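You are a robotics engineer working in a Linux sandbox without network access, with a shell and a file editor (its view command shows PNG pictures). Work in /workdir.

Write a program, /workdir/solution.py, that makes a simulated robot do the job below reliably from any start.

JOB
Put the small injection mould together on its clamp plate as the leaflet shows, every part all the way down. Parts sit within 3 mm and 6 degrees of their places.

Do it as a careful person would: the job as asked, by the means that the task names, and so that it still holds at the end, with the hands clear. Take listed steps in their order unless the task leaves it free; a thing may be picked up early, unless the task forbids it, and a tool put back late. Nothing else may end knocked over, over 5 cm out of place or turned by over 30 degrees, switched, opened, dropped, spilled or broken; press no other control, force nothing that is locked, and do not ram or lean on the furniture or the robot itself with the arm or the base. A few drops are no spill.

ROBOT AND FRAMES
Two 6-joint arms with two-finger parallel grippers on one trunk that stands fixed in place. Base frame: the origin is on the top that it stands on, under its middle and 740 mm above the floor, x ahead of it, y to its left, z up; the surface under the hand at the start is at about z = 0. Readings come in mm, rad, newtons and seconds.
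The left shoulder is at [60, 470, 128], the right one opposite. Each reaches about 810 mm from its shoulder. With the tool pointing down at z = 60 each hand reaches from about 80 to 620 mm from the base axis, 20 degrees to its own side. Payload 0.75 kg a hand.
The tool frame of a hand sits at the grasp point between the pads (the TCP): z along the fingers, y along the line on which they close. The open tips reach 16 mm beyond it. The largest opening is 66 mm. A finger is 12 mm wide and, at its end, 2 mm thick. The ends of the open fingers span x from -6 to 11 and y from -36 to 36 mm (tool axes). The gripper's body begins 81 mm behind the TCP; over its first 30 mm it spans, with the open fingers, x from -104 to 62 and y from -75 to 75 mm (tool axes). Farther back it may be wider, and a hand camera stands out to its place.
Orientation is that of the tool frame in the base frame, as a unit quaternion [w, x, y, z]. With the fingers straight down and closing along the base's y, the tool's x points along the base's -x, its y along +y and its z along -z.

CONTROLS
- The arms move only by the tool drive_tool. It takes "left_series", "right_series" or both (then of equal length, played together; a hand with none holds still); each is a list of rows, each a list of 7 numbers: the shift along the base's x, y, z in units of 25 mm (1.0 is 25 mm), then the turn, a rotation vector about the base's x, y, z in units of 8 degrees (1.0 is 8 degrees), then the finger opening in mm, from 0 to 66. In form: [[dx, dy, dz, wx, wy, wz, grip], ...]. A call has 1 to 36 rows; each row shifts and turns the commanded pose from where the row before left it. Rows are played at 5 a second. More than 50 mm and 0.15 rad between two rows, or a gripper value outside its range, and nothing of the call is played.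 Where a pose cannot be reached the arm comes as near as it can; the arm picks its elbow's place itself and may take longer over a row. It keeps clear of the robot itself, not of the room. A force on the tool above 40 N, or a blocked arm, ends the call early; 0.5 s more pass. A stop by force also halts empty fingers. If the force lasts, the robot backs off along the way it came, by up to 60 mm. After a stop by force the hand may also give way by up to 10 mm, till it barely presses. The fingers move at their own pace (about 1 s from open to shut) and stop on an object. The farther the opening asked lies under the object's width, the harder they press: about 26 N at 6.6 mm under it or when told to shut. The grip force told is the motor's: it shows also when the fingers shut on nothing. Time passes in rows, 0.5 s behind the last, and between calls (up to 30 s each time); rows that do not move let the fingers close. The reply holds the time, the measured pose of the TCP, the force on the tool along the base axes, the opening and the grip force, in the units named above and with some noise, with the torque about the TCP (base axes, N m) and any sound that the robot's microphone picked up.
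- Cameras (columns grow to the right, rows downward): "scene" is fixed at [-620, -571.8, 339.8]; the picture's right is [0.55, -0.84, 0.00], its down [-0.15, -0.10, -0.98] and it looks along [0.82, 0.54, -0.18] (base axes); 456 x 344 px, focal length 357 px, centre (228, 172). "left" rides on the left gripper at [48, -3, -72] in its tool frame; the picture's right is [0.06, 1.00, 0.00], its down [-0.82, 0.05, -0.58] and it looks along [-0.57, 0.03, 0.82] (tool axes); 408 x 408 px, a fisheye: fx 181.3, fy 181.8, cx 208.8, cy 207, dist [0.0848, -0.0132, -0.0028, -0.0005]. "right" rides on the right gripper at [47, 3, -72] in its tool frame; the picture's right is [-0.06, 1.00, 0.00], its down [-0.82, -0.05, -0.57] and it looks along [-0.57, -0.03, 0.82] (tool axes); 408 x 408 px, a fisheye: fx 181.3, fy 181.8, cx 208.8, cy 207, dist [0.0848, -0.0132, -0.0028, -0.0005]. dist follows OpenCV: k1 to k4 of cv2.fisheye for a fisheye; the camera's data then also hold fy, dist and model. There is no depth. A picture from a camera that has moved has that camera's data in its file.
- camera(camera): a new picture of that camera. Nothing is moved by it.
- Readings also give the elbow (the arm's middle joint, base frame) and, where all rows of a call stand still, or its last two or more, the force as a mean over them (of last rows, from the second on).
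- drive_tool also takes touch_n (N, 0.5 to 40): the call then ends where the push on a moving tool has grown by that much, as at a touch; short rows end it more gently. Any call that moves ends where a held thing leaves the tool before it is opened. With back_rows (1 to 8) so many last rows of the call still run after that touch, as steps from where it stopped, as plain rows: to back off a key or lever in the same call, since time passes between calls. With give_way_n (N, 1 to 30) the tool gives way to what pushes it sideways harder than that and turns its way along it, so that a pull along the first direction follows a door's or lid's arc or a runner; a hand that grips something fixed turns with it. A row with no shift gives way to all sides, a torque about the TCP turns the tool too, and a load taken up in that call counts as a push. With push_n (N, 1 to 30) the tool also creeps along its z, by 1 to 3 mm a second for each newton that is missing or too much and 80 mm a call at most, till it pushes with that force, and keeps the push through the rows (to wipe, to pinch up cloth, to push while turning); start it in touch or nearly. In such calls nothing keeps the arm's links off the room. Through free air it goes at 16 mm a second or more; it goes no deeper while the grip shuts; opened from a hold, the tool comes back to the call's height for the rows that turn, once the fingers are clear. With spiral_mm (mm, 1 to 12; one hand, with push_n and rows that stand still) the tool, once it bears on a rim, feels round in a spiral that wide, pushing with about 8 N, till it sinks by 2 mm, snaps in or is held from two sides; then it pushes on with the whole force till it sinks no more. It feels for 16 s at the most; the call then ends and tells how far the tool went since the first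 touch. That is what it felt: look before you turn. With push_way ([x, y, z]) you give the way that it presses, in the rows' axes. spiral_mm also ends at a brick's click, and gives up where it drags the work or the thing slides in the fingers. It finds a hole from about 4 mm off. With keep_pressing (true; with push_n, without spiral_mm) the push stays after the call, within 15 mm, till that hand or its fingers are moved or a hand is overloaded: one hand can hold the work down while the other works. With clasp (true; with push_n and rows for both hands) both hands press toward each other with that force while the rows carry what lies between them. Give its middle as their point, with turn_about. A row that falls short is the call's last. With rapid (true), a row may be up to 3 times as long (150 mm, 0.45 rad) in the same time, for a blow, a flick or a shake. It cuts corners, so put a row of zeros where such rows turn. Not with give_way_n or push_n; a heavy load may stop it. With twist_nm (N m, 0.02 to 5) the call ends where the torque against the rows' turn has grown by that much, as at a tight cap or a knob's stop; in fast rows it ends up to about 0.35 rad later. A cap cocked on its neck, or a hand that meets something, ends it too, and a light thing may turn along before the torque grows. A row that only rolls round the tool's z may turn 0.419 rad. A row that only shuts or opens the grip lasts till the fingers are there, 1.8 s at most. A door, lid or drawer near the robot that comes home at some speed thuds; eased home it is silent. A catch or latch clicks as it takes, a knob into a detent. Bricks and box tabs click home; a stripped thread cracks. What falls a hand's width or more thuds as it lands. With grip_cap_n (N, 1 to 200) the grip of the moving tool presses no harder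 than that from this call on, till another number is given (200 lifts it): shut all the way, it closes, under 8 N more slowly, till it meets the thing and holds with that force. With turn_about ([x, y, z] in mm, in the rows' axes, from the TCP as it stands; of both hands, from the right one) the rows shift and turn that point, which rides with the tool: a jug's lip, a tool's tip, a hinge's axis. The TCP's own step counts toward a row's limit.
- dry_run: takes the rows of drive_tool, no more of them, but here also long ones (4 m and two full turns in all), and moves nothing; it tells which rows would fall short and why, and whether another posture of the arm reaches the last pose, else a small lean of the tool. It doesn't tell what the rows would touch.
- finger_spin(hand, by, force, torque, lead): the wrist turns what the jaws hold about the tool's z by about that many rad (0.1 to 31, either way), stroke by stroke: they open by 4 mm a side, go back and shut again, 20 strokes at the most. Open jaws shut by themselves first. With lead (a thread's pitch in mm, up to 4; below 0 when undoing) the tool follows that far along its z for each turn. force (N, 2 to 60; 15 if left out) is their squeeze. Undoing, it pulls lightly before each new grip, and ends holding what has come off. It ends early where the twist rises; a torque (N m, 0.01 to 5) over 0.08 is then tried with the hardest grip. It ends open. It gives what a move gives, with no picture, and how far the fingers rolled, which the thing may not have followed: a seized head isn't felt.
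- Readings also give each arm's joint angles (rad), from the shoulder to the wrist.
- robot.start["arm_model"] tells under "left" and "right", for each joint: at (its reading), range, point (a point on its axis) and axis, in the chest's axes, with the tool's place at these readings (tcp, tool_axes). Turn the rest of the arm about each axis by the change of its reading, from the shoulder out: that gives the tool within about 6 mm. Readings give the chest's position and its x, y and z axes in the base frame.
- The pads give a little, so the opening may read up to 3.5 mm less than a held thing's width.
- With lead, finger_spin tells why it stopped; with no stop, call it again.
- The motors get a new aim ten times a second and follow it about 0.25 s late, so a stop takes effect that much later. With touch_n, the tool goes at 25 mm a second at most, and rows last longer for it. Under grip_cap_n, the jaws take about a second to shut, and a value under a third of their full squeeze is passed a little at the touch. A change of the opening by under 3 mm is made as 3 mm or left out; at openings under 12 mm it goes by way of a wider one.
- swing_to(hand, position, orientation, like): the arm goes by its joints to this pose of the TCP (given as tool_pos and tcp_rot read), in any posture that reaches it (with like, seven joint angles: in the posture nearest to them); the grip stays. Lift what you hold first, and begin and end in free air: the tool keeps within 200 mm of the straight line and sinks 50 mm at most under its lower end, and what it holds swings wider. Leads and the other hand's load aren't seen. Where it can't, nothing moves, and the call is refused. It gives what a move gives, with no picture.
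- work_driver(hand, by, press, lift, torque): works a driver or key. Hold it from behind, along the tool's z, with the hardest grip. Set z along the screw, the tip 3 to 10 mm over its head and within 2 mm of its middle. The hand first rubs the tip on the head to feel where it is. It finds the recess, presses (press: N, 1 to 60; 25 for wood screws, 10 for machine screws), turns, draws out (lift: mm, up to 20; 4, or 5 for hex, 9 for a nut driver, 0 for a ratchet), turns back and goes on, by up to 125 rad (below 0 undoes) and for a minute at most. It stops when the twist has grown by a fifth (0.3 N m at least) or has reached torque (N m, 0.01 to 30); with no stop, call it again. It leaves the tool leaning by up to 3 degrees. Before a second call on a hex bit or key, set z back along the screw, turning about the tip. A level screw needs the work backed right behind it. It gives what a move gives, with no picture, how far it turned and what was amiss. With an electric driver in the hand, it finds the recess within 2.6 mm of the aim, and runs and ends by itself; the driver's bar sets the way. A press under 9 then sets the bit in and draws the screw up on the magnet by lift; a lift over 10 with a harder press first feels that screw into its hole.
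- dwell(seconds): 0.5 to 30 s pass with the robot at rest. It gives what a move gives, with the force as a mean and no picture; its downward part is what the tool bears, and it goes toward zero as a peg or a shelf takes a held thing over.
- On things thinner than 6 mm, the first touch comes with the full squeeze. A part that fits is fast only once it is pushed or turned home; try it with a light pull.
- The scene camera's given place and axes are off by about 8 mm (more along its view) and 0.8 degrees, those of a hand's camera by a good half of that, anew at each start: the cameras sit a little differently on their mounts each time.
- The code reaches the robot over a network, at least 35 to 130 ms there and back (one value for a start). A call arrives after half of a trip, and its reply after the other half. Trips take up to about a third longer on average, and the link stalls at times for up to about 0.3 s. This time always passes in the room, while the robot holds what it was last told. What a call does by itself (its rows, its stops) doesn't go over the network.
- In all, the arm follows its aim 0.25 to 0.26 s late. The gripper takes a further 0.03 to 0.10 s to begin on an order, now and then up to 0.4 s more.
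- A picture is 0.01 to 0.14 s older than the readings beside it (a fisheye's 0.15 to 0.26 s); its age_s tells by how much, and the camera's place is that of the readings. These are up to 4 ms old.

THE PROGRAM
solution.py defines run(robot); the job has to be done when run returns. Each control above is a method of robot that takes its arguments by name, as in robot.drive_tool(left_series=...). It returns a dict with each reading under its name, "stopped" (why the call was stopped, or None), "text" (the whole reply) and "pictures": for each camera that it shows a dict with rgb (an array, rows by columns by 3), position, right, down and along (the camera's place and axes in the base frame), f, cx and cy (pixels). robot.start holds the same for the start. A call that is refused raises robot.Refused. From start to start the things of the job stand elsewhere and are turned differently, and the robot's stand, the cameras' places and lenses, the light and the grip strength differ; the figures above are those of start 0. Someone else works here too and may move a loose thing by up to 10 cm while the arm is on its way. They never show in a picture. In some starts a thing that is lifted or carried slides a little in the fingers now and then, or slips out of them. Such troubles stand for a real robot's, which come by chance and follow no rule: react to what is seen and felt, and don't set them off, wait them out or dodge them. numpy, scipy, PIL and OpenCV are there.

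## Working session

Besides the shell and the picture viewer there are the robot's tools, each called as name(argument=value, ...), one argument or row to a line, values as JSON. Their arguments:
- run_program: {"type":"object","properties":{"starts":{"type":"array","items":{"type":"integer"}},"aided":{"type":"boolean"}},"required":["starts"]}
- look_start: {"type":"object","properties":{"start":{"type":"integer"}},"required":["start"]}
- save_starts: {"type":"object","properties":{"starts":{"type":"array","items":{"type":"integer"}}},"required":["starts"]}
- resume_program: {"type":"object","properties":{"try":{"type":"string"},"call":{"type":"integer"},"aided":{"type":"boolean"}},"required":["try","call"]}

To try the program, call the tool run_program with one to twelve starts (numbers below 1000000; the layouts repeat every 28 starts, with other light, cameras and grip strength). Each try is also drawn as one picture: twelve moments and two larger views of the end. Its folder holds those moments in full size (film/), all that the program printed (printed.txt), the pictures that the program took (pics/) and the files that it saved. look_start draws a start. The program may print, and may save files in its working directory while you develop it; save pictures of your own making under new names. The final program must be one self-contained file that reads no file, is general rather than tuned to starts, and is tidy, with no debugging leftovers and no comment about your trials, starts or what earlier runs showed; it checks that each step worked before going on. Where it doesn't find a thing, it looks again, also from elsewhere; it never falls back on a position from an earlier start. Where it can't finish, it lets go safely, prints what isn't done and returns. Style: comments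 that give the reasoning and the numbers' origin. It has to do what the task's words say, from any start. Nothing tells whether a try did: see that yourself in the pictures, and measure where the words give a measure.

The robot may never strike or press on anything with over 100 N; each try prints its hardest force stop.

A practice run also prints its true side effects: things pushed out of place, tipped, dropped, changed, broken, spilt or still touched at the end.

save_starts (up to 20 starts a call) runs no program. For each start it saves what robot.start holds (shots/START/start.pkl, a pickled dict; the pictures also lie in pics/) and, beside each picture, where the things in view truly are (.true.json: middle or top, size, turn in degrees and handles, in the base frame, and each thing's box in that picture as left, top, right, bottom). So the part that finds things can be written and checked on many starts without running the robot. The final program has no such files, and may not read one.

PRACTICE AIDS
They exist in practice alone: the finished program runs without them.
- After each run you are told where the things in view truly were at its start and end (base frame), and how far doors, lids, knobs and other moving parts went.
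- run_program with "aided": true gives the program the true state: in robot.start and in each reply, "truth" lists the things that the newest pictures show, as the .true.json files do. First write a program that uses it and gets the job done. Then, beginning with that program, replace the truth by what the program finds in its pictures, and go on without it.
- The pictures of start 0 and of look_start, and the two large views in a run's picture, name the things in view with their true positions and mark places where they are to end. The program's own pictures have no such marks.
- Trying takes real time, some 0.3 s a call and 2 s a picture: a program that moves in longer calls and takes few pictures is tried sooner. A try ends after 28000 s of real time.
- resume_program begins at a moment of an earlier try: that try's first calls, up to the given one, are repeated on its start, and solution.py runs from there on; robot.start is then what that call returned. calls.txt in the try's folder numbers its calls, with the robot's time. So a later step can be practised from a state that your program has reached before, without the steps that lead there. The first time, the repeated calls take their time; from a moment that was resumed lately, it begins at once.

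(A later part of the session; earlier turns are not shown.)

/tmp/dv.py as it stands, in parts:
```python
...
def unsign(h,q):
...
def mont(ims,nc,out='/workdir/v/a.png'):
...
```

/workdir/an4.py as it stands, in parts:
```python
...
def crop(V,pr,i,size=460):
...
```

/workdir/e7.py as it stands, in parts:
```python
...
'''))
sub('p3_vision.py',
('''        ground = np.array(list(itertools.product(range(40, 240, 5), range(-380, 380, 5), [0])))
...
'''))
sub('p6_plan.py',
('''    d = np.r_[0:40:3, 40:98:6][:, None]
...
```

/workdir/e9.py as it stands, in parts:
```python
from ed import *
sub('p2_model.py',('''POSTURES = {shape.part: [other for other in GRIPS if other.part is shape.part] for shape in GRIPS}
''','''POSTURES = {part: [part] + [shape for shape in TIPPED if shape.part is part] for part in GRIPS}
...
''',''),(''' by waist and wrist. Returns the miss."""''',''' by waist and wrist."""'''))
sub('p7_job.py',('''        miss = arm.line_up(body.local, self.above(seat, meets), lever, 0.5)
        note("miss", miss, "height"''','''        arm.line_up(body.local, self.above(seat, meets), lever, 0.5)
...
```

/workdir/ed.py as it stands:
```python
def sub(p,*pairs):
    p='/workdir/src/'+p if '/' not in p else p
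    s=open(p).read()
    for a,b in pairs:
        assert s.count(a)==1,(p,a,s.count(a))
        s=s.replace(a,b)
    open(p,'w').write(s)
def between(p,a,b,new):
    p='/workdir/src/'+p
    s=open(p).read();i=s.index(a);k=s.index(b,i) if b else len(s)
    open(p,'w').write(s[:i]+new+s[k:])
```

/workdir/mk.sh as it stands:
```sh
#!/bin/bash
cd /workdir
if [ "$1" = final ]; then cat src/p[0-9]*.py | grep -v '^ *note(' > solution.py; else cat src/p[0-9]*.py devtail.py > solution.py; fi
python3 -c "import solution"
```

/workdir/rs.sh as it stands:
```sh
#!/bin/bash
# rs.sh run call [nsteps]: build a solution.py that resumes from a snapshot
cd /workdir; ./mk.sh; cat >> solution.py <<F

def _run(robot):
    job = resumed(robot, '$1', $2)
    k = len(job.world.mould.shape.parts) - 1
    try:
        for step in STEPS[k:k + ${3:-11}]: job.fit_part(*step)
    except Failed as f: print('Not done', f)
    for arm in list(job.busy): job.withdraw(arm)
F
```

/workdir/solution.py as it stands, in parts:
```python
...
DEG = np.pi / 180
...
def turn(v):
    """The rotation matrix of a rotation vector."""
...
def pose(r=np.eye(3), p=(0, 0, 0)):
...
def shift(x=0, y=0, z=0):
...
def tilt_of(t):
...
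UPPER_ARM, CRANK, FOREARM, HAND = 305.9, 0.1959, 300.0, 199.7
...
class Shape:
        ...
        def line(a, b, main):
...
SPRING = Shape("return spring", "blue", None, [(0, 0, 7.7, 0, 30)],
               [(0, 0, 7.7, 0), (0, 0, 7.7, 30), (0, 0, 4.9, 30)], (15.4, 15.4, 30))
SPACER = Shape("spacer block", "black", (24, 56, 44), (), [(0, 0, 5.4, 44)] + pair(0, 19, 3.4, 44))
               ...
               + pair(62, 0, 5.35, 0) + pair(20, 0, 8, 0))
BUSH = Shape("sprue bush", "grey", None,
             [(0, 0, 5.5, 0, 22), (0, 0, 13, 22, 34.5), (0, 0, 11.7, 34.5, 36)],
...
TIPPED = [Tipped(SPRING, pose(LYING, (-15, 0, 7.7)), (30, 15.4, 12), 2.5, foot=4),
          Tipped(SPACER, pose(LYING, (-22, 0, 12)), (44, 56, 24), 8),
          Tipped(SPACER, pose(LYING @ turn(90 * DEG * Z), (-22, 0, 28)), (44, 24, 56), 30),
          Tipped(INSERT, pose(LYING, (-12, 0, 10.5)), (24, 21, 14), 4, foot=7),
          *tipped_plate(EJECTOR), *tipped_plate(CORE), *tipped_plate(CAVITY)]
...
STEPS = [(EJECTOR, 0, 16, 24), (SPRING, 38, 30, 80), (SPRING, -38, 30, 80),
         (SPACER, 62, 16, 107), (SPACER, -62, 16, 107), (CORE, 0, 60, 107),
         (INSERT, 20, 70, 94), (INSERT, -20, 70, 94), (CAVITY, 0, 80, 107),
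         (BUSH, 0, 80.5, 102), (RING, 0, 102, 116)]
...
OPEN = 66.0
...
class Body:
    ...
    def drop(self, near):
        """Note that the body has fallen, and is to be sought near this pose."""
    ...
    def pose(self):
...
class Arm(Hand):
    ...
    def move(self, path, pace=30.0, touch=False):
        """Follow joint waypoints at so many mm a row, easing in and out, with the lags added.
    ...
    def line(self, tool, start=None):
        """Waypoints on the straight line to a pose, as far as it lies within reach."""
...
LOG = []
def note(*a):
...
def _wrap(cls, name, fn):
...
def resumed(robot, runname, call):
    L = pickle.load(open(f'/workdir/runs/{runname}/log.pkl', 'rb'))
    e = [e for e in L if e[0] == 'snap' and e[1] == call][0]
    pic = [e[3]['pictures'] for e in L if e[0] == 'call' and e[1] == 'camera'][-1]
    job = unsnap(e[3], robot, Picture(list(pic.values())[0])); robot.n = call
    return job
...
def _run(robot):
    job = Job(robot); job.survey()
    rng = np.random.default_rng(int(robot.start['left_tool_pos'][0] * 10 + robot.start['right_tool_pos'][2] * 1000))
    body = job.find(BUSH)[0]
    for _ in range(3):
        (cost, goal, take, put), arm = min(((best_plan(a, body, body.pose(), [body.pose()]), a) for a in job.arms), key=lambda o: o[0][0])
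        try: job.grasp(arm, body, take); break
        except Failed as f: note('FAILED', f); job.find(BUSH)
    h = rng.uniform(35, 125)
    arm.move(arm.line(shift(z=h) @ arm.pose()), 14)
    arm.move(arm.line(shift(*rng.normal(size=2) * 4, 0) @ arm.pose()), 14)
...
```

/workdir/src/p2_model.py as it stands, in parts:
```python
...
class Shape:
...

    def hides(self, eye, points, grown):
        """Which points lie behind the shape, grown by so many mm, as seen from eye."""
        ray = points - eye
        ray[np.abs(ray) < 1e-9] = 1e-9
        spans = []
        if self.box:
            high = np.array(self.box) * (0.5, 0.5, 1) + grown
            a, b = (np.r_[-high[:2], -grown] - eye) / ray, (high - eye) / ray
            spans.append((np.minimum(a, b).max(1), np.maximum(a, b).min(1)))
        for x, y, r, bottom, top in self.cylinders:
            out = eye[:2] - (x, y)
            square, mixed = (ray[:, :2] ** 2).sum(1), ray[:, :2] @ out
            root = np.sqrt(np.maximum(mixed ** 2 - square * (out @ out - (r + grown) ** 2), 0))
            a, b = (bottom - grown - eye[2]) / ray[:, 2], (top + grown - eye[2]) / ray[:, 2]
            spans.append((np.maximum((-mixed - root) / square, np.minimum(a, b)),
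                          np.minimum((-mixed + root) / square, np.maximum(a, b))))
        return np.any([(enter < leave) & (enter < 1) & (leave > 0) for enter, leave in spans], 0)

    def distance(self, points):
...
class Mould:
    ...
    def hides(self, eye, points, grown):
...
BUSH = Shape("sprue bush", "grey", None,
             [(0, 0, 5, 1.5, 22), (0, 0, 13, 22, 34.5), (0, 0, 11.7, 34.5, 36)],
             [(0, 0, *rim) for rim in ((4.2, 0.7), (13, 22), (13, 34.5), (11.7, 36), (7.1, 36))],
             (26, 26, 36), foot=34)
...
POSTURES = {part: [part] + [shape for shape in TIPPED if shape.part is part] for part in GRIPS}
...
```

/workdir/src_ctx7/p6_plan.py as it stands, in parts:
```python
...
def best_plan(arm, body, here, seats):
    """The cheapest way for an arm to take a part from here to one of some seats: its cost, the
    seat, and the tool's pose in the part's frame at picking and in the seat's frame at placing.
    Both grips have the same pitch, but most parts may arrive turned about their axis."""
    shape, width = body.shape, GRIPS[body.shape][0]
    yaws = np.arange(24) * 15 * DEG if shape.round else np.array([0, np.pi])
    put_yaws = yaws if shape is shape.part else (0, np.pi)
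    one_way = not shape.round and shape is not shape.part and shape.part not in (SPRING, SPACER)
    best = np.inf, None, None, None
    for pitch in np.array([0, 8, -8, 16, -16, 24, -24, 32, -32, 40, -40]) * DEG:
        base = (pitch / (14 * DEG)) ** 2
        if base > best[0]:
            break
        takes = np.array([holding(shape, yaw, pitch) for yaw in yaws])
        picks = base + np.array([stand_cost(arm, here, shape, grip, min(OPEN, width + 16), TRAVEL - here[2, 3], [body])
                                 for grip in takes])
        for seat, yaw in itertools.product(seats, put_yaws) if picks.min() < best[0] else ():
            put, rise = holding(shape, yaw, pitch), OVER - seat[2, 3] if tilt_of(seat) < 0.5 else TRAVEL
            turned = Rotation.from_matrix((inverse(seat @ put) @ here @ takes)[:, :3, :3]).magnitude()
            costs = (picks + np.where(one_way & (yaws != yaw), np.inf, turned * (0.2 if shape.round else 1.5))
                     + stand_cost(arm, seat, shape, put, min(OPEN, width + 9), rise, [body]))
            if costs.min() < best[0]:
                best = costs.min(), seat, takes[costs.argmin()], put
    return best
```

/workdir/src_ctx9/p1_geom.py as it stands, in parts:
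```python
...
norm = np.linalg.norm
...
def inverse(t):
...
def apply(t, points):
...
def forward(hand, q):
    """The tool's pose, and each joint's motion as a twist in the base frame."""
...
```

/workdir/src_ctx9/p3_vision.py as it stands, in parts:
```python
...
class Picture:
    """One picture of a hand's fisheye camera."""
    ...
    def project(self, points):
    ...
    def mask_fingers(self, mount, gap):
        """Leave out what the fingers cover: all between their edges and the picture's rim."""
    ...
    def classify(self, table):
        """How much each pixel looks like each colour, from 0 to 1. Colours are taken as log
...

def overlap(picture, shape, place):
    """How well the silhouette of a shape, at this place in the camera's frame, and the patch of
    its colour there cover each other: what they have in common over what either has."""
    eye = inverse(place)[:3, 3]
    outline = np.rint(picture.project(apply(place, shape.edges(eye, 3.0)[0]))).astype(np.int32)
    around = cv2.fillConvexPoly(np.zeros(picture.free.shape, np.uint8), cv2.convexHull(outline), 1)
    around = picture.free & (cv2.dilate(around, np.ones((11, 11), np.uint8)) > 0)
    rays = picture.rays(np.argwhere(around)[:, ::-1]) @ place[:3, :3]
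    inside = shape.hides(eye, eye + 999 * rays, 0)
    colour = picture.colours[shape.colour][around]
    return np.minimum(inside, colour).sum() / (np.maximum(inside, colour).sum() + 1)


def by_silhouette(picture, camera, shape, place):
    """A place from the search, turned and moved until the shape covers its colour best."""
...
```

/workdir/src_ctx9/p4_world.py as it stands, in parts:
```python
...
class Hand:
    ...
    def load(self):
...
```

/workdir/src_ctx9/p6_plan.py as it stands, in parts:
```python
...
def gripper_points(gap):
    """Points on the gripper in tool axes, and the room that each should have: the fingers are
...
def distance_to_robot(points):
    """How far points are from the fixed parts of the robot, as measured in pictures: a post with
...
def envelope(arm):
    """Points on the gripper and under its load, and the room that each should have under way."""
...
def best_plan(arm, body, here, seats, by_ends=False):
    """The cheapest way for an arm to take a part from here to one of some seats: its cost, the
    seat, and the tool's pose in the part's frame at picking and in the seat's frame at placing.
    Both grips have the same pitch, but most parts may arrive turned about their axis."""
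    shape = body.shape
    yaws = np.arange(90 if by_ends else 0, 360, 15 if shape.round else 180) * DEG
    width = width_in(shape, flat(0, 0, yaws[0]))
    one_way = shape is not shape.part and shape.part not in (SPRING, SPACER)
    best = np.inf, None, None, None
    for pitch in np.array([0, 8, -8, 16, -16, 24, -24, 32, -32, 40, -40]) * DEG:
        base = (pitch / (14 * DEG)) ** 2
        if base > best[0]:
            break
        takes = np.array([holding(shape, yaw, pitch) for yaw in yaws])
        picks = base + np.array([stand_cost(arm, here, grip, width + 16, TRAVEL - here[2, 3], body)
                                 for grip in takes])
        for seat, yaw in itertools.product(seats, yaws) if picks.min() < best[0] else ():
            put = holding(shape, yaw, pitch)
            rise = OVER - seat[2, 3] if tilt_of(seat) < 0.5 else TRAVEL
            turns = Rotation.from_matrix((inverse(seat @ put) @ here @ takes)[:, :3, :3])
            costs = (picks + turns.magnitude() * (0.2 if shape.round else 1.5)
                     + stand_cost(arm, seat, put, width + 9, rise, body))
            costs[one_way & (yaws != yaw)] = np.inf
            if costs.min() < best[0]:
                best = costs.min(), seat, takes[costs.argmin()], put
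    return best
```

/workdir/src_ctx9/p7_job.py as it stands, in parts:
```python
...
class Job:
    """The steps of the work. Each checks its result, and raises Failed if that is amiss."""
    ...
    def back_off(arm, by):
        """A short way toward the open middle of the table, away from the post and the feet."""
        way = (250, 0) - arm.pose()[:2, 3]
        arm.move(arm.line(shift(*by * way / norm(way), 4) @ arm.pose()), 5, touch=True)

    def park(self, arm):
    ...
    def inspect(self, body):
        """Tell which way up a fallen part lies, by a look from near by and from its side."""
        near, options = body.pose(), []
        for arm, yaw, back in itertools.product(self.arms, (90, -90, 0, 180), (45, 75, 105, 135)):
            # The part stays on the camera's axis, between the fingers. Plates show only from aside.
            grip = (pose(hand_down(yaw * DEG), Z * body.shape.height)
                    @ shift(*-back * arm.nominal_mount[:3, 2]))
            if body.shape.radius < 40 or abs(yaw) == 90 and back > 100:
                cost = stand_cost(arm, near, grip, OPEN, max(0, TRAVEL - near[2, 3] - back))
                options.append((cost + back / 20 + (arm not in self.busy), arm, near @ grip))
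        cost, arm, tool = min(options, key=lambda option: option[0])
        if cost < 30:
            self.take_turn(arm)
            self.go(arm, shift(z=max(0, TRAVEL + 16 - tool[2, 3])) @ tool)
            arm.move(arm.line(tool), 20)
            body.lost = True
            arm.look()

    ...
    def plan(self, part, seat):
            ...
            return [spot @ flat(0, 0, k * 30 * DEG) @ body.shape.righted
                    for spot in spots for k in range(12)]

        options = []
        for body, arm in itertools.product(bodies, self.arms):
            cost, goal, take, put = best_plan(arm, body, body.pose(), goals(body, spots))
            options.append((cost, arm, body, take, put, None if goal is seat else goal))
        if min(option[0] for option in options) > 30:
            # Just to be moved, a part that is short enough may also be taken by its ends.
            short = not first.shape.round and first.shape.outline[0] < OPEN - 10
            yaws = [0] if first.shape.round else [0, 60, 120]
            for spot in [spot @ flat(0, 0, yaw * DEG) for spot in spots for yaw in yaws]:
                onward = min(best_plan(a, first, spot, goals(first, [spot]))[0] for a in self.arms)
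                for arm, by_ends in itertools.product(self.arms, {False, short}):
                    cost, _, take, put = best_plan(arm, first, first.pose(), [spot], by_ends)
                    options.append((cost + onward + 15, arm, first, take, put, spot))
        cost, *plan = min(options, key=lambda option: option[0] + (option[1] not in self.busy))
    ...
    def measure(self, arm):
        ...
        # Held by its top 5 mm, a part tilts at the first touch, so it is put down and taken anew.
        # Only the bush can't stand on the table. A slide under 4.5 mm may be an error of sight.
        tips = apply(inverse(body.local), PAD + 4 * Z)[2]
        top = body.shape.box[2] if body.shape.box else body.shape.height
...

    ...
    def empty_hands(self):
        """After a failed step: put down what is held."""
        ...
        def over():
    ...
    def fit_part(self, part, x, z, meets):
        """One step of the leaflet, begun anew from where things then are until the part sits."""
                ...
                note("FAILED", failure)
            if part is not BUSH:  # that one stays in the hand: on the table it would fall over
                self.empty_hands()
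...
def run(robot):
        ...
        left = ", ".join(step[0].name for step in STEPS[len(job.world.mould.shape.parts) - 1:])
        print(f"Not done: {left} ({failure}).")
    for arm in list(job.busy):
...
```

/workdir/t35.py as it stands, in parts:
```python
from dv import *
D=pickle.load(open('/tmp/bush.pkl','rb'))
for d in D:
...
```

```bash
cd /workdir && python3 - <<'E'
from ed import *
sub('p2_model.py',
('''    def hides(self, eye, points, grown):
        """Which points lie behind the shape, grown by so many mm, as seen from eye."""
        ray = points - eye
''','''    def hides(self, eye, points, grown):
        """Which points lie behind the shape, grown by so many mm, as seen from eye."""
        return self.entry(eye, points, grown) < 1

    def entry(self, eye, points, grown):
        """After which part of the way from eye to each point the shape is met, if ever."""
        ray = points - eye
'''),
('''        return np.any([(enter < leave) & (enter < 1) & (leave > 0) for enter, leave in spans], 0)
''','''        return np.min([np.where((a < b) & (b > 0), a, np.inf) for a, b in spans], axis=0)
'''))
sub('p3_vision.py',
('''def overlap(picture, shape, place):''','''def gleams(rest, eye, rays):
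    """Which of the rays that meet the bush it mirrors upward. The others show the table."""
    eye, rays = apply(inverse(rest), eye), 999 * rays @ rest[:3, :3]
    points = eye + BUSH.entry(eye, eye + rays, 0.01)[:, None] * rays
    on_face = np.abs(points[:, 2:] - (1.5, 22, 34.5, 36)).min(1, keepdims=True) < 0.02
    normals = np.where(on_face, Z, points * (1, 1, 0) / norm(points[:, :2], axis=1)[:, None])
    return (rays - 2 * (rays * normals).sum(1)[:, None] * normals) @ rest[2, :3] > 0


def overlap(picture, shape, place):'''),
('''    colour = picture.colours[shape.colour][around]
''','''    if shape in POSTURES[BUSH][1:]:
        inside[inside] = gleams(shape.rest, eye, rays[inside])
    colour = picture.colours[shape.colour][around]
'''))
E
cat > t36.py <<'E'
from dv import *
D=pickle.load(open('/tmp/bush.pkl','rb'));ims=[];ok=0
for d in D:
    pic=Picture(d['pic']);pic.mask_fingers(d['mount'],d['gap']);pic.classify(d['tab']);cam=d['cam'];res=[]
    for sh in POSTURES[BUSH]:
        T=by_silhouette(pic,cam,sh,d['T']);T=by_silhouette(pic,cam,sh,T);res.append((overlap(pic,sh,inverse(cam)@T),T,sh))
    k=int(np.argmax([r[0] for r in res]));ok+=k==d['k']
    _,T,sh=res[d['k']];rel=inverse(cam)@T
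    p=apply(rel@sh.rest,18*Z);u=pic.project(p);r=27*181/norm(p);q=80/r
    M=np.array([[q,0,80-u[0]*q],[0,q,80-u[1]*q]])
    px=np.argwhere(pic.lens);rays=pic.rays(px[:,::-1])@rel[:3,:3];eye=inverse(rel)[:3,3]
    ins=sh.hides(eye,eye+999*rays,0);m=np.zeros((408,408,3));m[pic.lens,0]=ins*120;ins[ins]=gleams(sh.rest,eye,rays[ins]);m[pic.lens,2]=ins*255;m[...,1]=pic.colours['grey']*255
    im=cv2.warpAffine(m.astype(np.uint8),M,(160,160))
    cv2.putText(im,f"{d['s']}/{d['n']} k{d['k']} "+' '.join(f'{100*r[0]:.0f}' for r in res),(2,11),0,.37,(255,255,255),1);ims.append(im)
mont(ims[:48],8);print(ok,len(D))
E
OMP_NUM_THREADS=1 python3 t36.py
```

```text
31 48
```

View /workdir/v/a.png

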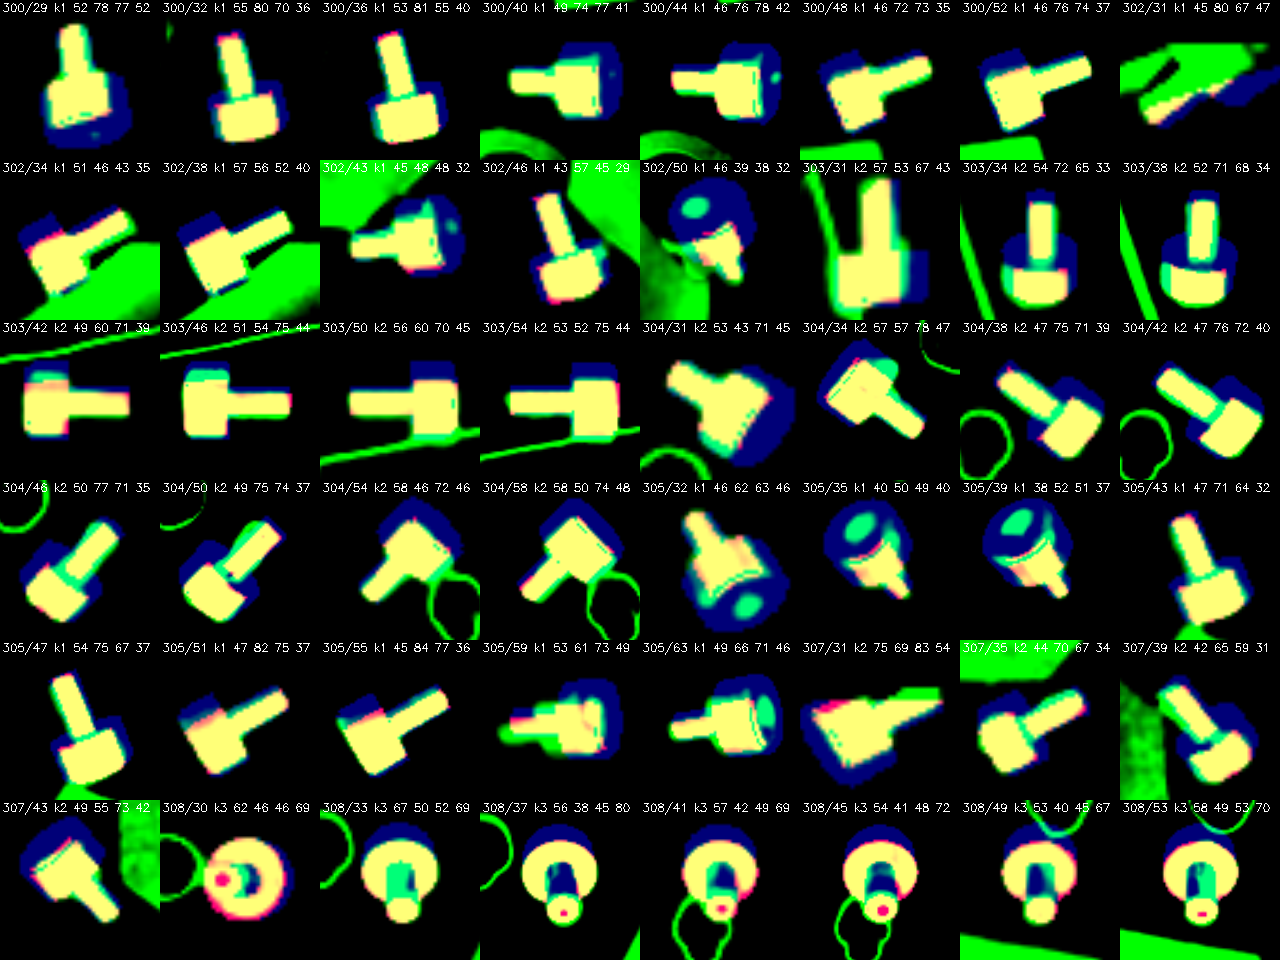

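```bash
cd /workdir && OMP_NUM_THREADS=1 python3 t31.py -v > /tmp/t31.txt; grep -v candidate /tmp/t31.txt | cut -c1-72 | sed 's/true //; s/tilt/t/; s/post /p/' | paste - -
```

```text
300/29 70 p1 t 68 dir 96 err [-4. -0. -1.] sup 0.92 t 11.3	300/32 70 p1 t 71 dir 102 err [-3. -2. -1.] sup 0.63 t 4.9
300/36 70 p1 t 67 dir 96 err [-2. -0. -2.] sup 0.76 t 3.6	300/40 70 p1 t 71 dir 99 err [-3. -3.  1.] sup 0.86 t 6.7
300/44 70 p1 t 73 dir 94 err [-2. -5. -3.] sup 0.65 t 5.5	300/48 70 p1 t 70 dir 97 err [-0. -3. -1.] sup 0.72 t 5.4
300/52 70 p1 t 71 dir 96 err [-2. -3. -3.] sup 0.69 t 4.1	302/31 none
302/34 70 p1 t 68 dir 25 err [ 1.  1. -0.] sup 0.88 t 4.2	302/38 70 p1 t 69 dir 26 err [2. 0. 2.] sup 0.80 t 4.2
302/43 70 p1 t 70 dir 23 err [ 1.  3. -0.] sup 0.81 t 7.1	302/46 none
302/50 none	303/31 90 p2 t 92 dir -90 err [2. 1. 0.] sup 0.90 t 12.0
303/34 90 p2 t 89 dir -90 err [3. 0. 2.] sup 0.63 t 5.6	303/38 90 p2 t 90 dir -90 err [ 2. -1.  1.] sup 0.70 t 5.0
303/42 90 p2 t 87 dir -90 err [ 1. -2. -2.] sup 0.78 t 5.2	303/46 90 p2 t 89 dir -88 err [ 2. -1. -3.] sup 0.72 t 3.9
303/50 90 p2 t 90 dir -90 err [ 4. -1.  0.] sup 0.80 t 5.5	303/54 90 p2 t 85 dir -87 err [ 1. -2. -4.] sup 0.78 t 4.0
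304/31 none	304/34 90 p2 t 89 dir -36 err [-3.  1. -0.] sup 0.86 t 4.1
304/38 90 p1 t 70 dir -26 err [-1. -3. -3.] sup 0.70 t 4.9	304/42 90 p2 t 93 dir -31 err [-4.  1.  0.] sup 0.84 t 4.7
304/46 90 p1 t 77 dir -40 err [-2. -0. -2.] sup 0.75 t 4.1	304/50 90 p2 t 88 dir -36 err [-2. -0. -3.] sup 0.87 t 4.1
304/54 none	304/58 90 p2 t 89 dir -34 err [-5.  0. -1.] sup 0.72 t 4.6
305/32 70 p1 t 70 dir -60 err [-2. -4.  0.] sup 0.80 t 13.8	305/35 none
305/39 70 p2 t 74 dir -63 err [-0. -2. -1.] sup 0.99 t 7.1	305/43 70 p1 t 66 dir -61 err [ 3. -5. -3.] sup 0.84 t 7.0
305/47 70 p1 t 70 dir -60 err [ 3. -7. -4.] sup 0.75 t 4.9	305/51 70 p1 t 67 dir -61 err [-1. -5. -3.] sup 0.88 t 4.7
305/55 70 p1 t 68 dir -64 err [-1. -5. -1.] sup 0.80 t 3.5	305/59 70 p1 t 66 dir -64 err [ 2. -4. -0.] sup 0.87 t 7.9
305/63 70 p1 t 68 dir -65 err [ 2. -4.  0.] sup 0.90 t 5.1	306/31 none
306/34 0 p0 t 1 dir 88 err [10.  2.  1.] sup 0.90 t 7.0	306/38 0 p0 t 1 dir 74 err [10.  2. -0.] sup 0.91 t 6.0
306/42 0 p0 t 1 dir 180 err [11.  2.  1.] sup 0.82 t 6.3	306/46 0 p0 t 1 dir -44 err [10.  2.  1.] sup 0.86 t 4.7
306/50 none	306/54 none
306/58 0 p0 t 1 dir -121 err [10.  3. -0.] sup 0.86 t 7.9	306/62 0 p0 t 1 dir -161 err [10.  3.  1.] sup 0.95 t 4.6
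307/31 none	307/35 90 p2 t 90 dir 28 err [ 2.  1. -0.] sup 0.69 t 8.0
307/39 90 p2 t 89 dir 30 err [0. 0. 0.] sup 0.83 t 8.7	307/43 none
308/30 180 p3 t 175 dir -25 err [-6.  1.  0.] sup 0.88 t 10.	308/33 180 p3 t 176 dir 122 err [-5.  1. -1.] sup 0.90 t 5.9
308/37 180 p3 t 179 dir -100 err [-5.  1.  0.] sup 0.69 t 3.	308/41 180 p3 t 179 dir 180 err [-6.  0.  2.] sup 0.81 t 8.5
308/45 180 p3 t 178 dir -125 err [-4.  0. -0.] sup 0.68 t 5.	308/49 180 p3 t 176 dir 127 err [-5.  0. -1.] sup 0.79 t 4.5
308/53 180 p3 t 178 dir -76 err [-4.  1.  1.] sup 0.73 t 4.3	
```

```bash
cd /workdir && python3 - <<'E'
from ed import *
sub('p6_plan.py',
('''    one_way = shape is not shape.part and shape.part not in (SPRING, SPACER)
''','''    one_way = shape in TIPPED and not shape.round and shape.part not in (SPRING, SPACER)
    put_yaws = yaws[::len(yaws) // 2] if shape in TIPPED else yaws  # it is righted about its y
'''),
('''itertools.product(seats, yaws) if''','''itertools.product(seats, put_yaws) if'''))
sub('p7_job.py',
('''        """A short way toward the open middle of the table, away from the post and the feet."""
        way = (250, 0) - arm.pose()[:2, 3]
        arm.move(arm.line(shift(*by * way / norm(way), 4) @ arm.pose()), 5, touch=True)
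''','''        """A short way aside, to where the way up leads farthest from the post and the feet."""
        points = apply(arm.pose(), envelope(arm)[0])
        way = max((turn(k * 30 * DEG * Z) @ (by, 0, 4) for k in range(12)),
                  key=lambda way: sum(distance_to_robot(points + way + z * Z).min()
                                      for z in (0, 50, 100)))
        arm.move(arm.line(shift(*way) @ arm.pose()), 5, touch=True)
'''),
('''                options.append((cost + back / 20 + (arm not in self.busy), arm, near @ grip))
''','''                cost += back / 20 + 3 * (abs(yaw) != 90) + (arm not in self.busy)
                options.append((cost, arm, near @ grip))
'''),
('''            # Just to be moved, a part that is short enough may also be taken by its ends.
            short = not first.shape.round and first.shape.outline[0] < OPEN - 10
''','''            # Just to be moved, a part that is short enough may also be taken by its flat ends.
            short = not (first.shape.round or part is BUSH) and first.shape.outline[0] < OPEN - 10
'''),
('''        # Only the bush can't stand on the table. A slide under 4.5 mm may be an error of sight.
''','''        # Only the bush would stand too unsafely. A slide under 4.5 mm may be an error of sight.
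'''),
('''# that one stays in the hand: on the table it would fall over''','''# that one stays in the hand: on its shank it easily falls over'''))
E
cat > bushy.py <<'E'

def _place(self, arm, *a):
    t = [t for e in LOG if e[0] == 'call' and e[1] == 'camera' for t in e[3].get('truth', []) if t['name'] == 'sprue bush']
    print('IN HAND', t[-1:], tilt_of(arm.load().pose()) / DEG)
Job.place = _place
def _truth(arm, seen):
    e = [e for e in LOG if e[0] == 'call' and e[1] == 'camera'][-1]
    b = [b for b in arm.world.bodies if b.shape.part is BUSH][0]
    note('    TRUTH', [(t['centre'], t.get('tilt')) for t in e[3].get('truth', []) if t['name'] == 'sprue bush'], 'est', POSTURES[BUSH].index(b.shape), apply(b.pose() @ b.shape.rest, 18 * Z), float(tilt_of(b.pose() @ b.shape.rest) / DEG))
_wrap(Arm, 'look', _truth)
def _run(robot):
    import glob
    for d in glob.glob('/workdir/runs/039_*'):
        L = pickle.load(open(d + '/log.pkl', 'rb')); n = [e[1] for e in L if e[0] == 'snap' and e[2] == 'dropped'][0]
        r = [e[3] for e in L if e[0] == 'call' and e[4] == n][0]
        if norm(np.r_[r['left_tool_pos'], r['right_tool_pos']] - np.r_[robot.start['left_tool_pos'], robot.start['right_tool_pos']]) < 3: break
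    job = resumed(robot, d.split('/')[-1], n)
    for b in job.world.bodies:
        if b.shape.part is BUSH and not b.fallen: b.drop(b.pose())
    try: job.fit_part(*STEPS[9])
    except Failed as f: print('Not done', f)
E
./mk.sh; cat bushy.py >> solution.py; for s in 300 302 303 304 305 306 307 308 301; do echo $s $(grep dwell runs/039_start$s/calls.txt); done
```

```text
300 26 51.9 s dwell
302 27 55.4 s dwell
303 27 56.4 s dwell
304 27 55.2 s dwell
305 28 60.8 s dwell
306 27 56.4 s dwell
307 27 55.0 s dwell
308 27 53.1 s dwell
301 26 55.3 s dwell
```

resume_program(
  try="039_start305",
  call=28,
  aided=true,
)

```text
start 305: the program ran to its end; ended at 168 s after 39 calls; force stops 0; side effects: md sprue is still touched; picture: runs/040_start305/film.png
truly, at the start (base frame, mm): mould clamp plate middle [101.0, -29.0, 54.0], turned 90.0 degrees; spacer block middle [239.0, -63.0, 22.0], turned 79.0 degrees; spacer block middle [206.0, -135.0, 22.0], turned 129.0 degrees; ejector pin plate middle [117.0, -192.0, 39.0], turned 93.0 degrees; return spring middle [239.0, 70.0, 31.0], turned 69.0 degrees; return spring middle [253.0, 106.0, 31.0], turned 69.0 degrees; core plate middle [3.0, -281.0, 10.0], turned 81.0 degrees; core insert middle [174.0, 123.0, 12.0], turned 76.0 degrees; core insert middle [98.0, 202.0, 12.0], turned 62.0 degrees; cavity plate middle [3.0, 178.0, 11.0], turned 66.0 degrees; sprue bush middle [268.0, 145.0, 30.0], turned 69.0 degrees; locating ring middle [129.0, 328.0, 6.0], turned 64.0 degrees
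truly, at the end (base frame, mm): mould clamp plate middle [101.0, -29.0, 54.0], turned 90.0 degrees; spacer block middle [239.0, -63.0, 22.0], turned 79.0 degrees; spacer block middle [206.0, -135.0, 22.0], turned 129.0 degrees; ejector pin plate middle [117.0, -192.0, 39.0], turned 93.0 degrees; return spring middle [239.0, 70.0, 31.0], turned 69.0 degrees; return spring middle [253.0, 106.0, 31.0], turned 69.0 degrees; core plate middle [3.0, -281.0, 10.0], turned 81.0 degrees; core insert middle [174.0, 123.0, 12.0], turned 76.0 degrees; core insert middle [98.0, 202.0, 12.0], turned 62.0 degrees; cavity plate middle [3.0, 178.0, 11.0], turned 66.0 degrees; sprue bush middle [119.0, 142.0, 150.0], turned 138.0 degrees; locating ring middle [129.0, 328.0, 6.0], turned 64.0 degrees; parts block middle [254.0, 110.0, 13.0], turned 69.0 degrees; mould leaflet middle [-192.0, -12.0, 133.0], turned 89.0 degrees
IN HAND [{'name': 'sprue bush', 'centre': [119.0, 142.0, 150.0], 'size': [26.0, 26.0, 36.0], 'yaw': 138.0, 'tilt': 0, 'foot_top_z': [132.0, 168.0]}] 1.3231116995200423
```

resume_program(
  try="039_start303",
  call=27,
  aided=true,
)

```text
start 303: the program ran to its end; ended at 339 s after 118 calls; force stops 0; side effects: md sprue is still touched; picture: runs/041_start303/film.png
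truly, at the start (base frame, mm): mould clamp plate middle [115.0, 8.0, 54.0], turned 89.0 degrees; spacer block middle [143.0, -144.0, 22.0], turned 97.0 degrees; spacer block middle [236.0, -242.0, 22.0], turned 101.0 degrees; ejector pin plate middle [119.0, -278.0, 39.0], turned 91.0 degrees; return spring middle [259.0, 139.0, 31.0], turned 105.0 degrees; return spring middle [249.0, 176.0, 31.0], turned 105.0 degrees; core plate middle [19.0, -257.0, 10.0], turned 73.0 degrees; core insert middle [221.0, 9.0, 12.0], turned 93.0 degrees; core insert middle [97.0, 142.0, 12.0], turned 93.0 degrees; cavity plate middle [20.0, 209.0, 11.0], turned 105.0 degrees; sprue bush middle [238.0, 216.0, 30.0], turned 105.0 degrees; locating ring middle [207.0, 317.0, 6.0], turned 75.0 degrees; parts block middle [248.0, 180.0, 13.0], turned 105.0 degrees
truly, at the end (base frame, mm): mould clamp plate middle [115.0, 8.0, 54.0], turned 89.0 degrees; spacer block middle [143.0, -144.0, 22.0], turned 97.0 degrees; spacer block middle [236.0, -242.0, 22.0], turned 101.0 degrees; ejector pin plate middle [119.0, -278.0, 39.0], turned 91.0 degrees; return spring middle [260.0, 138.0, 31.0], turned 114.0 degrees; return spring middle [250.0, 175.0, 31.0], turned 105.0 degrees; core plate middle [19.0, -257.0, 10.0], turned 73.0 degrees; core insert middle [221.0, 9.0, 12.0], turned 93.0 degrees; core insert middle [97.0, 142.0, 12.0], turned 93.0 degrees; cavity plate middle [16.0, 204.0, 11.0], turned 107.0 degrees; sprue bush middle [196.0, 102.0, 29.0], turned -20.0 degrees; locating ring middle [207.0, 317.0, 6.0], turned 75.0 degrees; parts block middle [249.0, 179.0, 13.0], turned 105.0 degrees; mould leaflet middle [-214.0, 73.0, 133.0], turned 78.0 degrees
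Not done something is in the way of the sprue bush
```

```bash
cd /workdir && for d in $(ls -d runs/* | tail -2); do echo == $d; grep -v "candidate" $d/notes.txt | sed 's/\(look [0-9]* .\).*\(spbu[^ ]*\).*/\1 \2/; s/np.float64//g' | cut -c1-170 | head -60; done
```

```text
== runs/040_start305
  look 32 l spbu:0.43/2.6
    TRUTH [([262.0, 211.0, 11.0], 70)] est 1 [260.78 208.22  10.31] 70.88
  look 35 l spbu:0.33/1.4
    TRUTH [([262.0, 211.0, 11.0], 70)] est 1 [261.66 207.61   9.96] 69.18
cost 7.64 [(7.6), inf]
PLAN sprue bush 0.00 left RELAY pitch 8.00 at [266.45 198.27  -0.72] posture 12 to (array([112.53, 128.49,  24.01]), 70) clamp [ 98.42 -32.16]
  look 38 l spbu:0.88/0.4
    TRUTH [([262.0, 211.0, 11.0], 70)] est 1 [262.21 207.27  10.17] 69.17
  look 40 l spbu:0.64/1.0
    TRUTH [([262.0, 211.0, 11.0], 70)] est 1 [262.26 207.38  10.23] 68.84
pick off [ 1.68  0.14  0.67  0.02 -0.28  0.17]
  look 46 l spbu:0.89/1.2
    held [ 2.07  0.58 24.84] [ 0.07  0.15 -0.  ] gap 24.80
    TRUTH [([262.0, 210.0, 145.0], 70)] est 1 [263.59 206.74 146.06] 68.88
  look 55 l spbu:0.58/3.0
    TRUTH [([120.0, 144.0, 18.0], 0)] est 0 [118.79 140.85  17.04] 0.46
cost 0.01 [(0.0), (3.6)]
PLAN sprue bush 0.00 left  pitch 0.00 at [118.65 140.87  -0.96] posture -1 to None clamp [ 98.39 -32.13]
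  look 58 l spbu:0.73/0.8
    TRUTH [([120.0, 144.0, 18.0], 0)] est 0 [119.12 141.66  17.01] 0.55
  look 60 l spbu:0.76/1.4
    TRUTH [([120.0, 144.0, 18.0], 0)] est 0 [118.98 141.83  16.73] 0.98
pick off [-1.46 -0.42 -1.43  0.81  0.27 -0.14]
  look 67 l spbu:0.88/0.8
    held [ 2.92  0.18 39.18] [-0.07  0.04  0.  ] gap 24.80
    TRUTH [([119.0, 142.0, 150.0], 0)] est 0 [118.04 139.77 150.67] 1.32
== runs/041_start303
  look 31 l spbu:0.25/0.7
    TRUTH [([63.0, 257.0, 13.0], 90)] est 2 [ 64.98 257.86  13.01] 91.48
  look 34 l spbu:0.25/1.8
    TRUTH [([63.0, 257.0, 13.0], 90)] est 2 [ 63.46 256.18  12.45] 89.50
cost 74.90 [(80.8), inf, (160.9), (inf)]
PLAN sprue bush 0.00 left RELAY pitch 8.00 at [ 63.79 245.07  -0.45] posture 13 to (array([160., 200.,   0.]), 0) clamp [117.51   7.67]
  look 37 l spbu:0.51/1.8
    TRUTH [([63.0, 257.0, 13.0], 90)] est 2 [ 64.83 256.05  11.23] 89.38
  look 39 l spbu:0.56/2.3
    TRUTH [([63.0, 257.0, 13.0], 90)] est 2 [ 64.51 255.69  11.21] 88.83
pick off [ 0.65  1.81  0.5   0.56  0.12 -0.6 ]
  look 47 l spbu?:0.45/2.0
    held [ 5.4   0.   23.55] [ 0.  0. -0.] gap 24.80
    TRUTH [([64.0, 257.0, 147.0], 90)] est 2 [ 68.78 258.25 145.16] 89.56
  look 49 l spbu:0.62/2.6
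    held [ 0.07  0.1  25.85] [-0.22 -3.63 -1.66] gap 24.80
    TRUTH [([64.0, 257.0, 147.0], 90)] est 2 [ 67.55 253.17 142.31] 85.97
  look 57 l spbu:0.32/1.2
    TRUTH [([143.0, 196.0, 13.0], 90)] est 2 [148.   194.7    8.34] 88.34
cost 17.83 [(17.8), inf]
PLAN sprue bush 0.00 left RELAY pitch 32.00 at [157.63 200.75  -4.33] posture 13 to (array([187.01,  99.51,  29.  ]), 90) clamp [116.62   6.54]
  look 60 l spbu:0.57/0.7
    TRUTH [([143.0, 196.0, 13.0], 90)] est 2 [147.21 193.83   8.55] 88.08
  look 62 l spbu:0.61/2.5
    TRUTH [([143.0, 196.0, 13.0], 90)] est 2 [146.86 193.37   7.96] 87.38
pick off [-2.18 -1.18  0.68 -0.1   0.04 -0.28]
  look 69 l spbu:0.66/4.1
    held [-4.07  0.29 18.73] [-0.65 -0.04  1.  ] gap 24.80
    TRUTH [([143.0, 193.0, 152.0], 90)] est 2 [146.16 192.49 151.91] 87.25
FAILED something is in the way of the sprue bush
  look 77 l spbu:0.86/3.7
    held [-2.96  0.57 17.86] [-0.39  1.23  0.58] gap 24.80
    TRUTH [([197.0, 98.0, 125.0], 4)] est 2 [199.94  96.44 124.9 ] 2.15
FAILED something is in the way of the sprue bush
  look 84 l spbu:0.82/2.1
    held [-2.7   0.62 18.05] [-0.25  2.03  0.35] gap 24.80
    TRUTH [([198.0, 100.0, 125.0], 2)] est 2 [200.85  99.23 124.98] 1.50
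FAILED something is in the way of the sprue bush
  look 91 l spbu:0.81/1.8
    held [-2.55  0.69 18.27] [-0.11  2.56  0.12] gap 24.80
    TRUTH [([197.0, 101.0, 124.0], 2)] est 2 [200.04  99.68 123.89] 1.46
FAILED something is in the way of the sprue bush
  look 98 l spbu:0.81/1.6
    held [-2.43  0.75 18.42] [ 0.01  3.02 -0.08] gap 24.80
    TRUTH [([197.0, 99.0, 123.0], 2)] est 2 [199.6   97.64 122.97] 2.13
FAILED something is in the way of the sprue bush
  look 105 l spbu:0.88/1.1
    held [-2.31  0.79 18.53] [ 0.06  3.43 -0.15] gap 24.80
    TRUTH [([195.0, 100.0, 124.0], 1)] est 2 [197.93  98.15 123.6 ] 1.59
FAILED something is in the way of the sprue bush
  look 112 l spbu:0.81/1.2
    held [-2.22  0.8  18.68] [ 0.11  3.84 -0.24] gap 24.80
    TRUTH [([196.0, 99.0, 124.0], 2)] est 2 [198.59  97.57 123.58] 1.97
FAILED something is in the way of the sprue bush
  look 119 l spbu:0.78/1.0
    held [-2.2   0.8  18.67] [ 0.2   3.74 -0.4 ] gap 24.80
    TRUTH [([197.0, 100.0, 124.0], 1)] est 2 [199.15  98.7  123.7 ] 1.43
FAILED something is in the way of the sprue bush
  look 126 l spbu:0.81/0.6
    held [-2.18  0.8  18.56] [ 0.25  3.64 -0.49] gap 24.80
```

```bash
cd /workdir && python3 calls.py 041_start303 70 77 | cut -c1-170; python3 - <<'E'
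from dv import *
LG=pickle.load(open('runs/041_start303/log.pkl','rb'))
for e in LG:
    if e[0]=='call' and e[4] in (73,74):
        r=e[3];T=forward('left',unsign('left',r['left_joint angles']))[0];print(T,r['left_joint angles'],r['left_elbow'],r['stopped'],r['left_ft_torque'])
        P,room=gripper_points(25);Q=apply(T,P);k=np.argsort(Q[:,2]-room)[:3];print(P[k],Q[k])
E
python3 -c "
from PIL import Image
Image.open('/workdir/runs/041_start303/film.png').crop((0,600,1280,1000)).save('/workdir/v/a.png')"
```

```text
70 drive {} [176.8, 143.8, 167.2] pitch 394 [-3.2, 3.8, -1.6] 24.8 33.3 
71 drive {} [197.9, 101.7, 162.5] pitch 647 [-4.6, 5.3, -2.0] 24.8 33.4 
72 drive {'touch_n': 20} [195.5, 102.7, 38.3] pitch 729 [0.3, 1.0, 1.6] 24.8 33.3 STOP
73 swing {} [195.5, 102.8, 38.2] pitch 729 [2.3, -1.3, 0.9] 24.8 33.2 
74 drive {'touch_n': 20} [197.0, 101.0, 38.1] pitch 724 [-1.4, 1.4, 1.8] 24.8 33.1 STOP
75 swing {} [197.0, 101.1, 38.2] pitch 726 [1.5, -1.5, -0.5] 24.8 33.1 
       FAILED something is in the way of the sprue bush
76 drive {} [198.5, 100.0, 137.0] pitch 656 [-0.4, -0.1, -4.7] 24.8 32.9 
77 cam []
           held [-2.96  0.57 17.86] [-0.39  1.23  0.58] gap 24.80
           TRUTH [([197.0, 98.0, 125.0], 4)] est 2 [199.94  96.44 124.9 ] 2.15
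[[  0.56   0.    -0.83 195.53]
 [  0.02  -1.     0.01 102.83]
 [ -0.83  -0.02  -0.56  38.16]
 [  0.     0.     0.     1.  ]] [0.887, 0.672, 0.0, 1.525, 0.693, 1.674, -2.442] [206.9, 289.2, 326.0] None [0.12, 0.0, -0.04]
[[  9.    15.5   16.  ]
 [  9.    12.5   16.  ]
 [ 70.94  14.   -80.35]] [[187.32  87.67  21.42]
 [187.31  90.67  21.49]
 [301.83  89.2   24.07]]
[[  0.56   0.01  -0.83 196.59]
 [  0.03  -1.     0.01 100.8 ]
 [ -0.83  -0.03  -0.56  38.45]
 [  0.     0.     0.     1.  ]] [0.887, 0.675, 0.0, 1.517, 0.696, 1.674, -2.428] [207.9, 289.1, 325.2] stopped in row 5 (left hand): the force on the tool changed by as much as was asked; the commanded pose now lies on the row's line, as far along as the tool got [0.04, -0.29, 0.2]
[[  9.    15.5   16.  ]
 [  9.    12.5   16.  ]
 [ 70.94  14.   -80.35]] [[188.55  85.66  21.62]
 [188.52  88.66  21.7 ]
 [303.04  88.28  24.43]]
```

View /workdir/v/a.png

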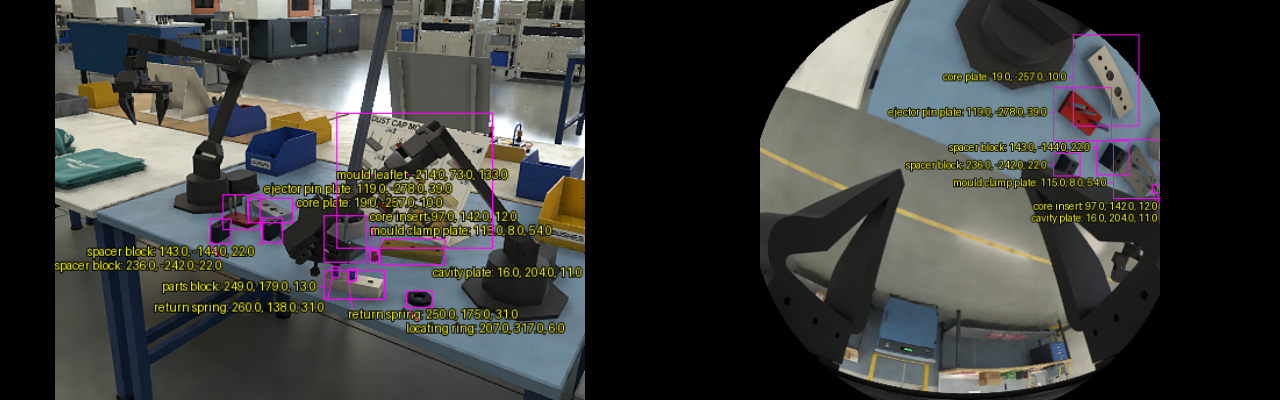

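```bash
cd /workdir && python3 - <<'E'
from ed import *
sub('p7_job.py',
('''            if part is not BUSH:  # that one stays in the hand: on its shank it easily falls over
                self.empty_hands()''','''            # The bush stays in the hand for another try at its seat: it easily falls over.
            if part is not BUSH or spot is not None:
                self.empty_hands()'''))
E
./rs.sh 038_start2025 294
```

```text
(no output)
```

resume_program(
  try="038_start2025",
  call=294,
)

```text
start 2025: the program ran to its end; ended at 1115 s after 166 calls; force stops 0; side effects: none; picture: runs/042_start2025/film.png
truly, at the start (base frame, mm): mould clamp plate middle [156.0, -40.0, 54.0], turned -69.0 degrees; spacer block middle [16.0, 95.0, 22.0], turned -74.0 degrees; spacer block middle [-13.0, 211.0, 22.0], turned -86.0 degrees; ejector pin plate middle [117.0, 167.0, 39.0], turned -79.0 degrees; return spring middle [40.0, -173.0, 31.0], turned -94.0 degrees; return spring middle [38.0, -211.0, 31.0], turned -94.0 degrees; core plate middle [248.0, 225.0, 10.0], turned -106.0 degrees; core insert middle [116.0, -173.0, 12.0], turned -94.0 degrees; core insert middle [134.0, -255.0, 12.0], turned -70.0 degrees; cavity plate middle [213.0, -260.0, 11.0], turned -85.0 degrees; sprue bush middle [35.0, -253.0, 30.0], turned -94.0 degrees; locating ring middle [117.0, -346.0, 6.0], turned -79.0 degrees; mould leaflet middle [412.0, -136.0, 133.0], turned -104.0 degrees; parts block middle [37.0, -215.0, 13.0], turned -94.0 degrees
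truly, at the end (base frame, mm): mould clamp plate middle [152.0, -46.0, 54.0], turned -69.0 degrees; spacer block middle [174.0, -104.0, 38.0], turned -69.0 degrees; spacer block middle [130.0, 12.0, 38.0], turned -70.0 degrees; ejector pin plate middle [152.0, -46.0, 55.0], turned -70.0 degrees; return spring middle [140.0, -11.0, 45.0], turned -108.0 degrees; return spring middle [165.0, -81.0, 45.0], turned -105.0 degrees; core plate middle [152.0, -46.0, 70.0], turned -69.0 degrees; core insert middle [160.0, -64.0, 82.0], turned -93.0 degrees; core insert middle [145.0, -27.0, 82.0], turned -77.0 degrees; cavity plate middle [152.0, -46.0, 91.0], turned -69.0 degrees; sprue bush middle [152.0, -46.0, 98.0], turned -127.0 degrees; locating ring middle [152.0, -45.0, 108.0], turned -71.0 degrees; sensor cover middle [557.0, 521.0, 25.0], turned -89.0 degrees; sensor cover middle [559.0, 461.0, 25.0], turned -89.0 degrees; mould leaflet middle [412.0, -136.0, 133.0], turned -104.0 degrees; parts block middle [38.0, -215.0, 13.0], turned -94.0 degrees
```

```bash
cd /workdir && for d in $(ls -d runs/* | tail -1); do echo == $d; grep -v "candidate\|   press" $d/notes.txt | sed 's/\(look [0-9]* .\).*\(spbu[^ ]*\).*/\1 \2/; s/np.float64//g' | cut -c1-170 | head -60; done; python3 - <<'E'
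import pickle
print([(e[1],e[2]) for e in pickle.load(open('/workdir/runs/038_start2029/log.pkl','rb')) if e[0]=='snap'][-8:])
E
```

```text
== runs/042_start2025
  look 297 r spbu:0.35/1.7
  look 300 r spbu:0.23/1.7
cost 9.25 [inf, (9.2)]
PLAN sprue bush 0.00 right RELAY pitch 32.00 at [ -30.93 -263.58    0.07] posture 14 to (array([ 113.  , -240.01,   13.  ]), 90) clamp [160.25 -48.5 ]
  look 303 r spbu:0.92/1.5
  look 305 r spbu:0.82/1.2
pick off [0.   0.68 0.35 0.2  0.02 0.04]
  look 311 r spbu:0.70/1.2
    held [-0.35  0.01 19.46] [0.05 1.62 0.03] gap 24.80
  look 320 r pabl:0.86/1.2 lori:0.67/1.4
cost 7.39 [inf, (7.4)]
PLAN sprue bush 0.00 right RELAY pitch 24.00 at [ 119.39 -242.15   -1.31] posture 13 to (array([ 127.  , -200.06,   29.  ]), 90) clamp [160.12 -48.57]
  look 323 r spbu:0.62/1.5
  look 325 r spbu:0.65/2.9
pick off [ 0.85 -0.05 -0.59 -0.16 -0.1  -0.01]
  look 331 r spbu:0.77/2.7
    held [-1.34 -0.53 20.52] [ 0.04 -1.09 -0.15] gap 24.70
  look 340 r spbu:0.21/1.6
cost 0.02 [(363.2), (0.0)]
PLAN sprue bush 0.00 right  pitch 0.00 at [ 145.27 -201.88    0.7 ] posture -1 to None clamp [160.34 -48.29]
  look 343 r spbu:0.51/0.5
  look 345 r spbu:0.66/1.1
pick off [-0.97  0.77  0.41  0.29  0.14  0.16]
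ODD 350 stopped in row 9 (right hand): the held thing left the tool; the commanded pose is now the measured one ['stopped in row 9 (right hand): the held thing left the t
FAILED the sprue bush has slipped from the fingers
  look 355 r spbu:0.36/1.3
  look 358 r spbu:0.15/1.8
cost 7.85 [(160.1), (7.9)]
PLAN sprue bush 0.00 right RELAY pitch 32.00 at [  89.09 -200.41    0.42] posture 14 to (array([ 113., -220.,   13.]), 90) clamp [160.35 -48.49]
  look 361 r spbu:0.88/1.9
  look 363 r spbu:0.99/1.4
pick off [ 0.69  0.13 -0.04 -0.06 -0.09 -0.45]
  look 369 r spbu:0.69/2.9
    held [-0.52  0.34 18.55] [-1.59 -2.89 -0.98] gap 24.80
  look 378 r spbu:0.17/1.1
cost 7.10 [inf, (7.1)]
PLAN sprue bush 0.00 right RELAY pitch 24.00 at [ 120.85 -220.95   -0.88] posture 13 to (array([ 107.  , -220.24,   29.  ]), 90) clamp [160.36 -48.66]
  look 381 r spbu:0.58/1.9
  look 383 r spbu:0.27/0.4
pick off [ 0.1   0.07  0.7  -0.36 -0.01 -0.08]
  look 389 r spbu:0.76/2.2
    held [-2.01 -0.79 23.1 ] [-0.15  1.32  0.38] gap 24.70
  look 399 r spbu:0.25/2.4
cost 0.02 [inf, (0.0)]
PLAN sprue bush 0.00 right  pitch 0.00 at [ 125.31 -222.08   -0.06] posture -1 to None clamp [160.44 -48.39]
  look 402 r spbu:0.51/0.9
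  look 404 r spbu:0.56/0.8
pick off [-0.24  0.62  0.49  0.56  0.12  0.02]
  look 410 r spbu:0.87/0.7
    held [ 3.15 -0.15 40.42] [-0.02  0.71  0.01] gap 24.80
vantage 0.78 [-0.14 -0.1 ]
  look 412 r spbu:0.94/0.6
    held [ 3.26  0.01 40.36] [-0.2   0.82  0.01] gap 24.80
  look 415 r spbu:0.84/0.5
    held [ 3.29  0.08 40.29] [-0.33  0.79  0.01] gap 24.80
miss 0.49 height 8.03
engaged True -4.11
engaged False -6.89
lowered False 0.06
pressed 5.06
[(162, 'plan'), (189, 'plan'), (224, 'plan'), (233, 'empty_hands'), (233, 'plan'), (238, 'empty_hands'), (238, 'plan'), (270, 'empty_hands')]
```

```bash
cd /workdir && ./rs.sh 038_start2029 238 1
```

```text
(no output)
```

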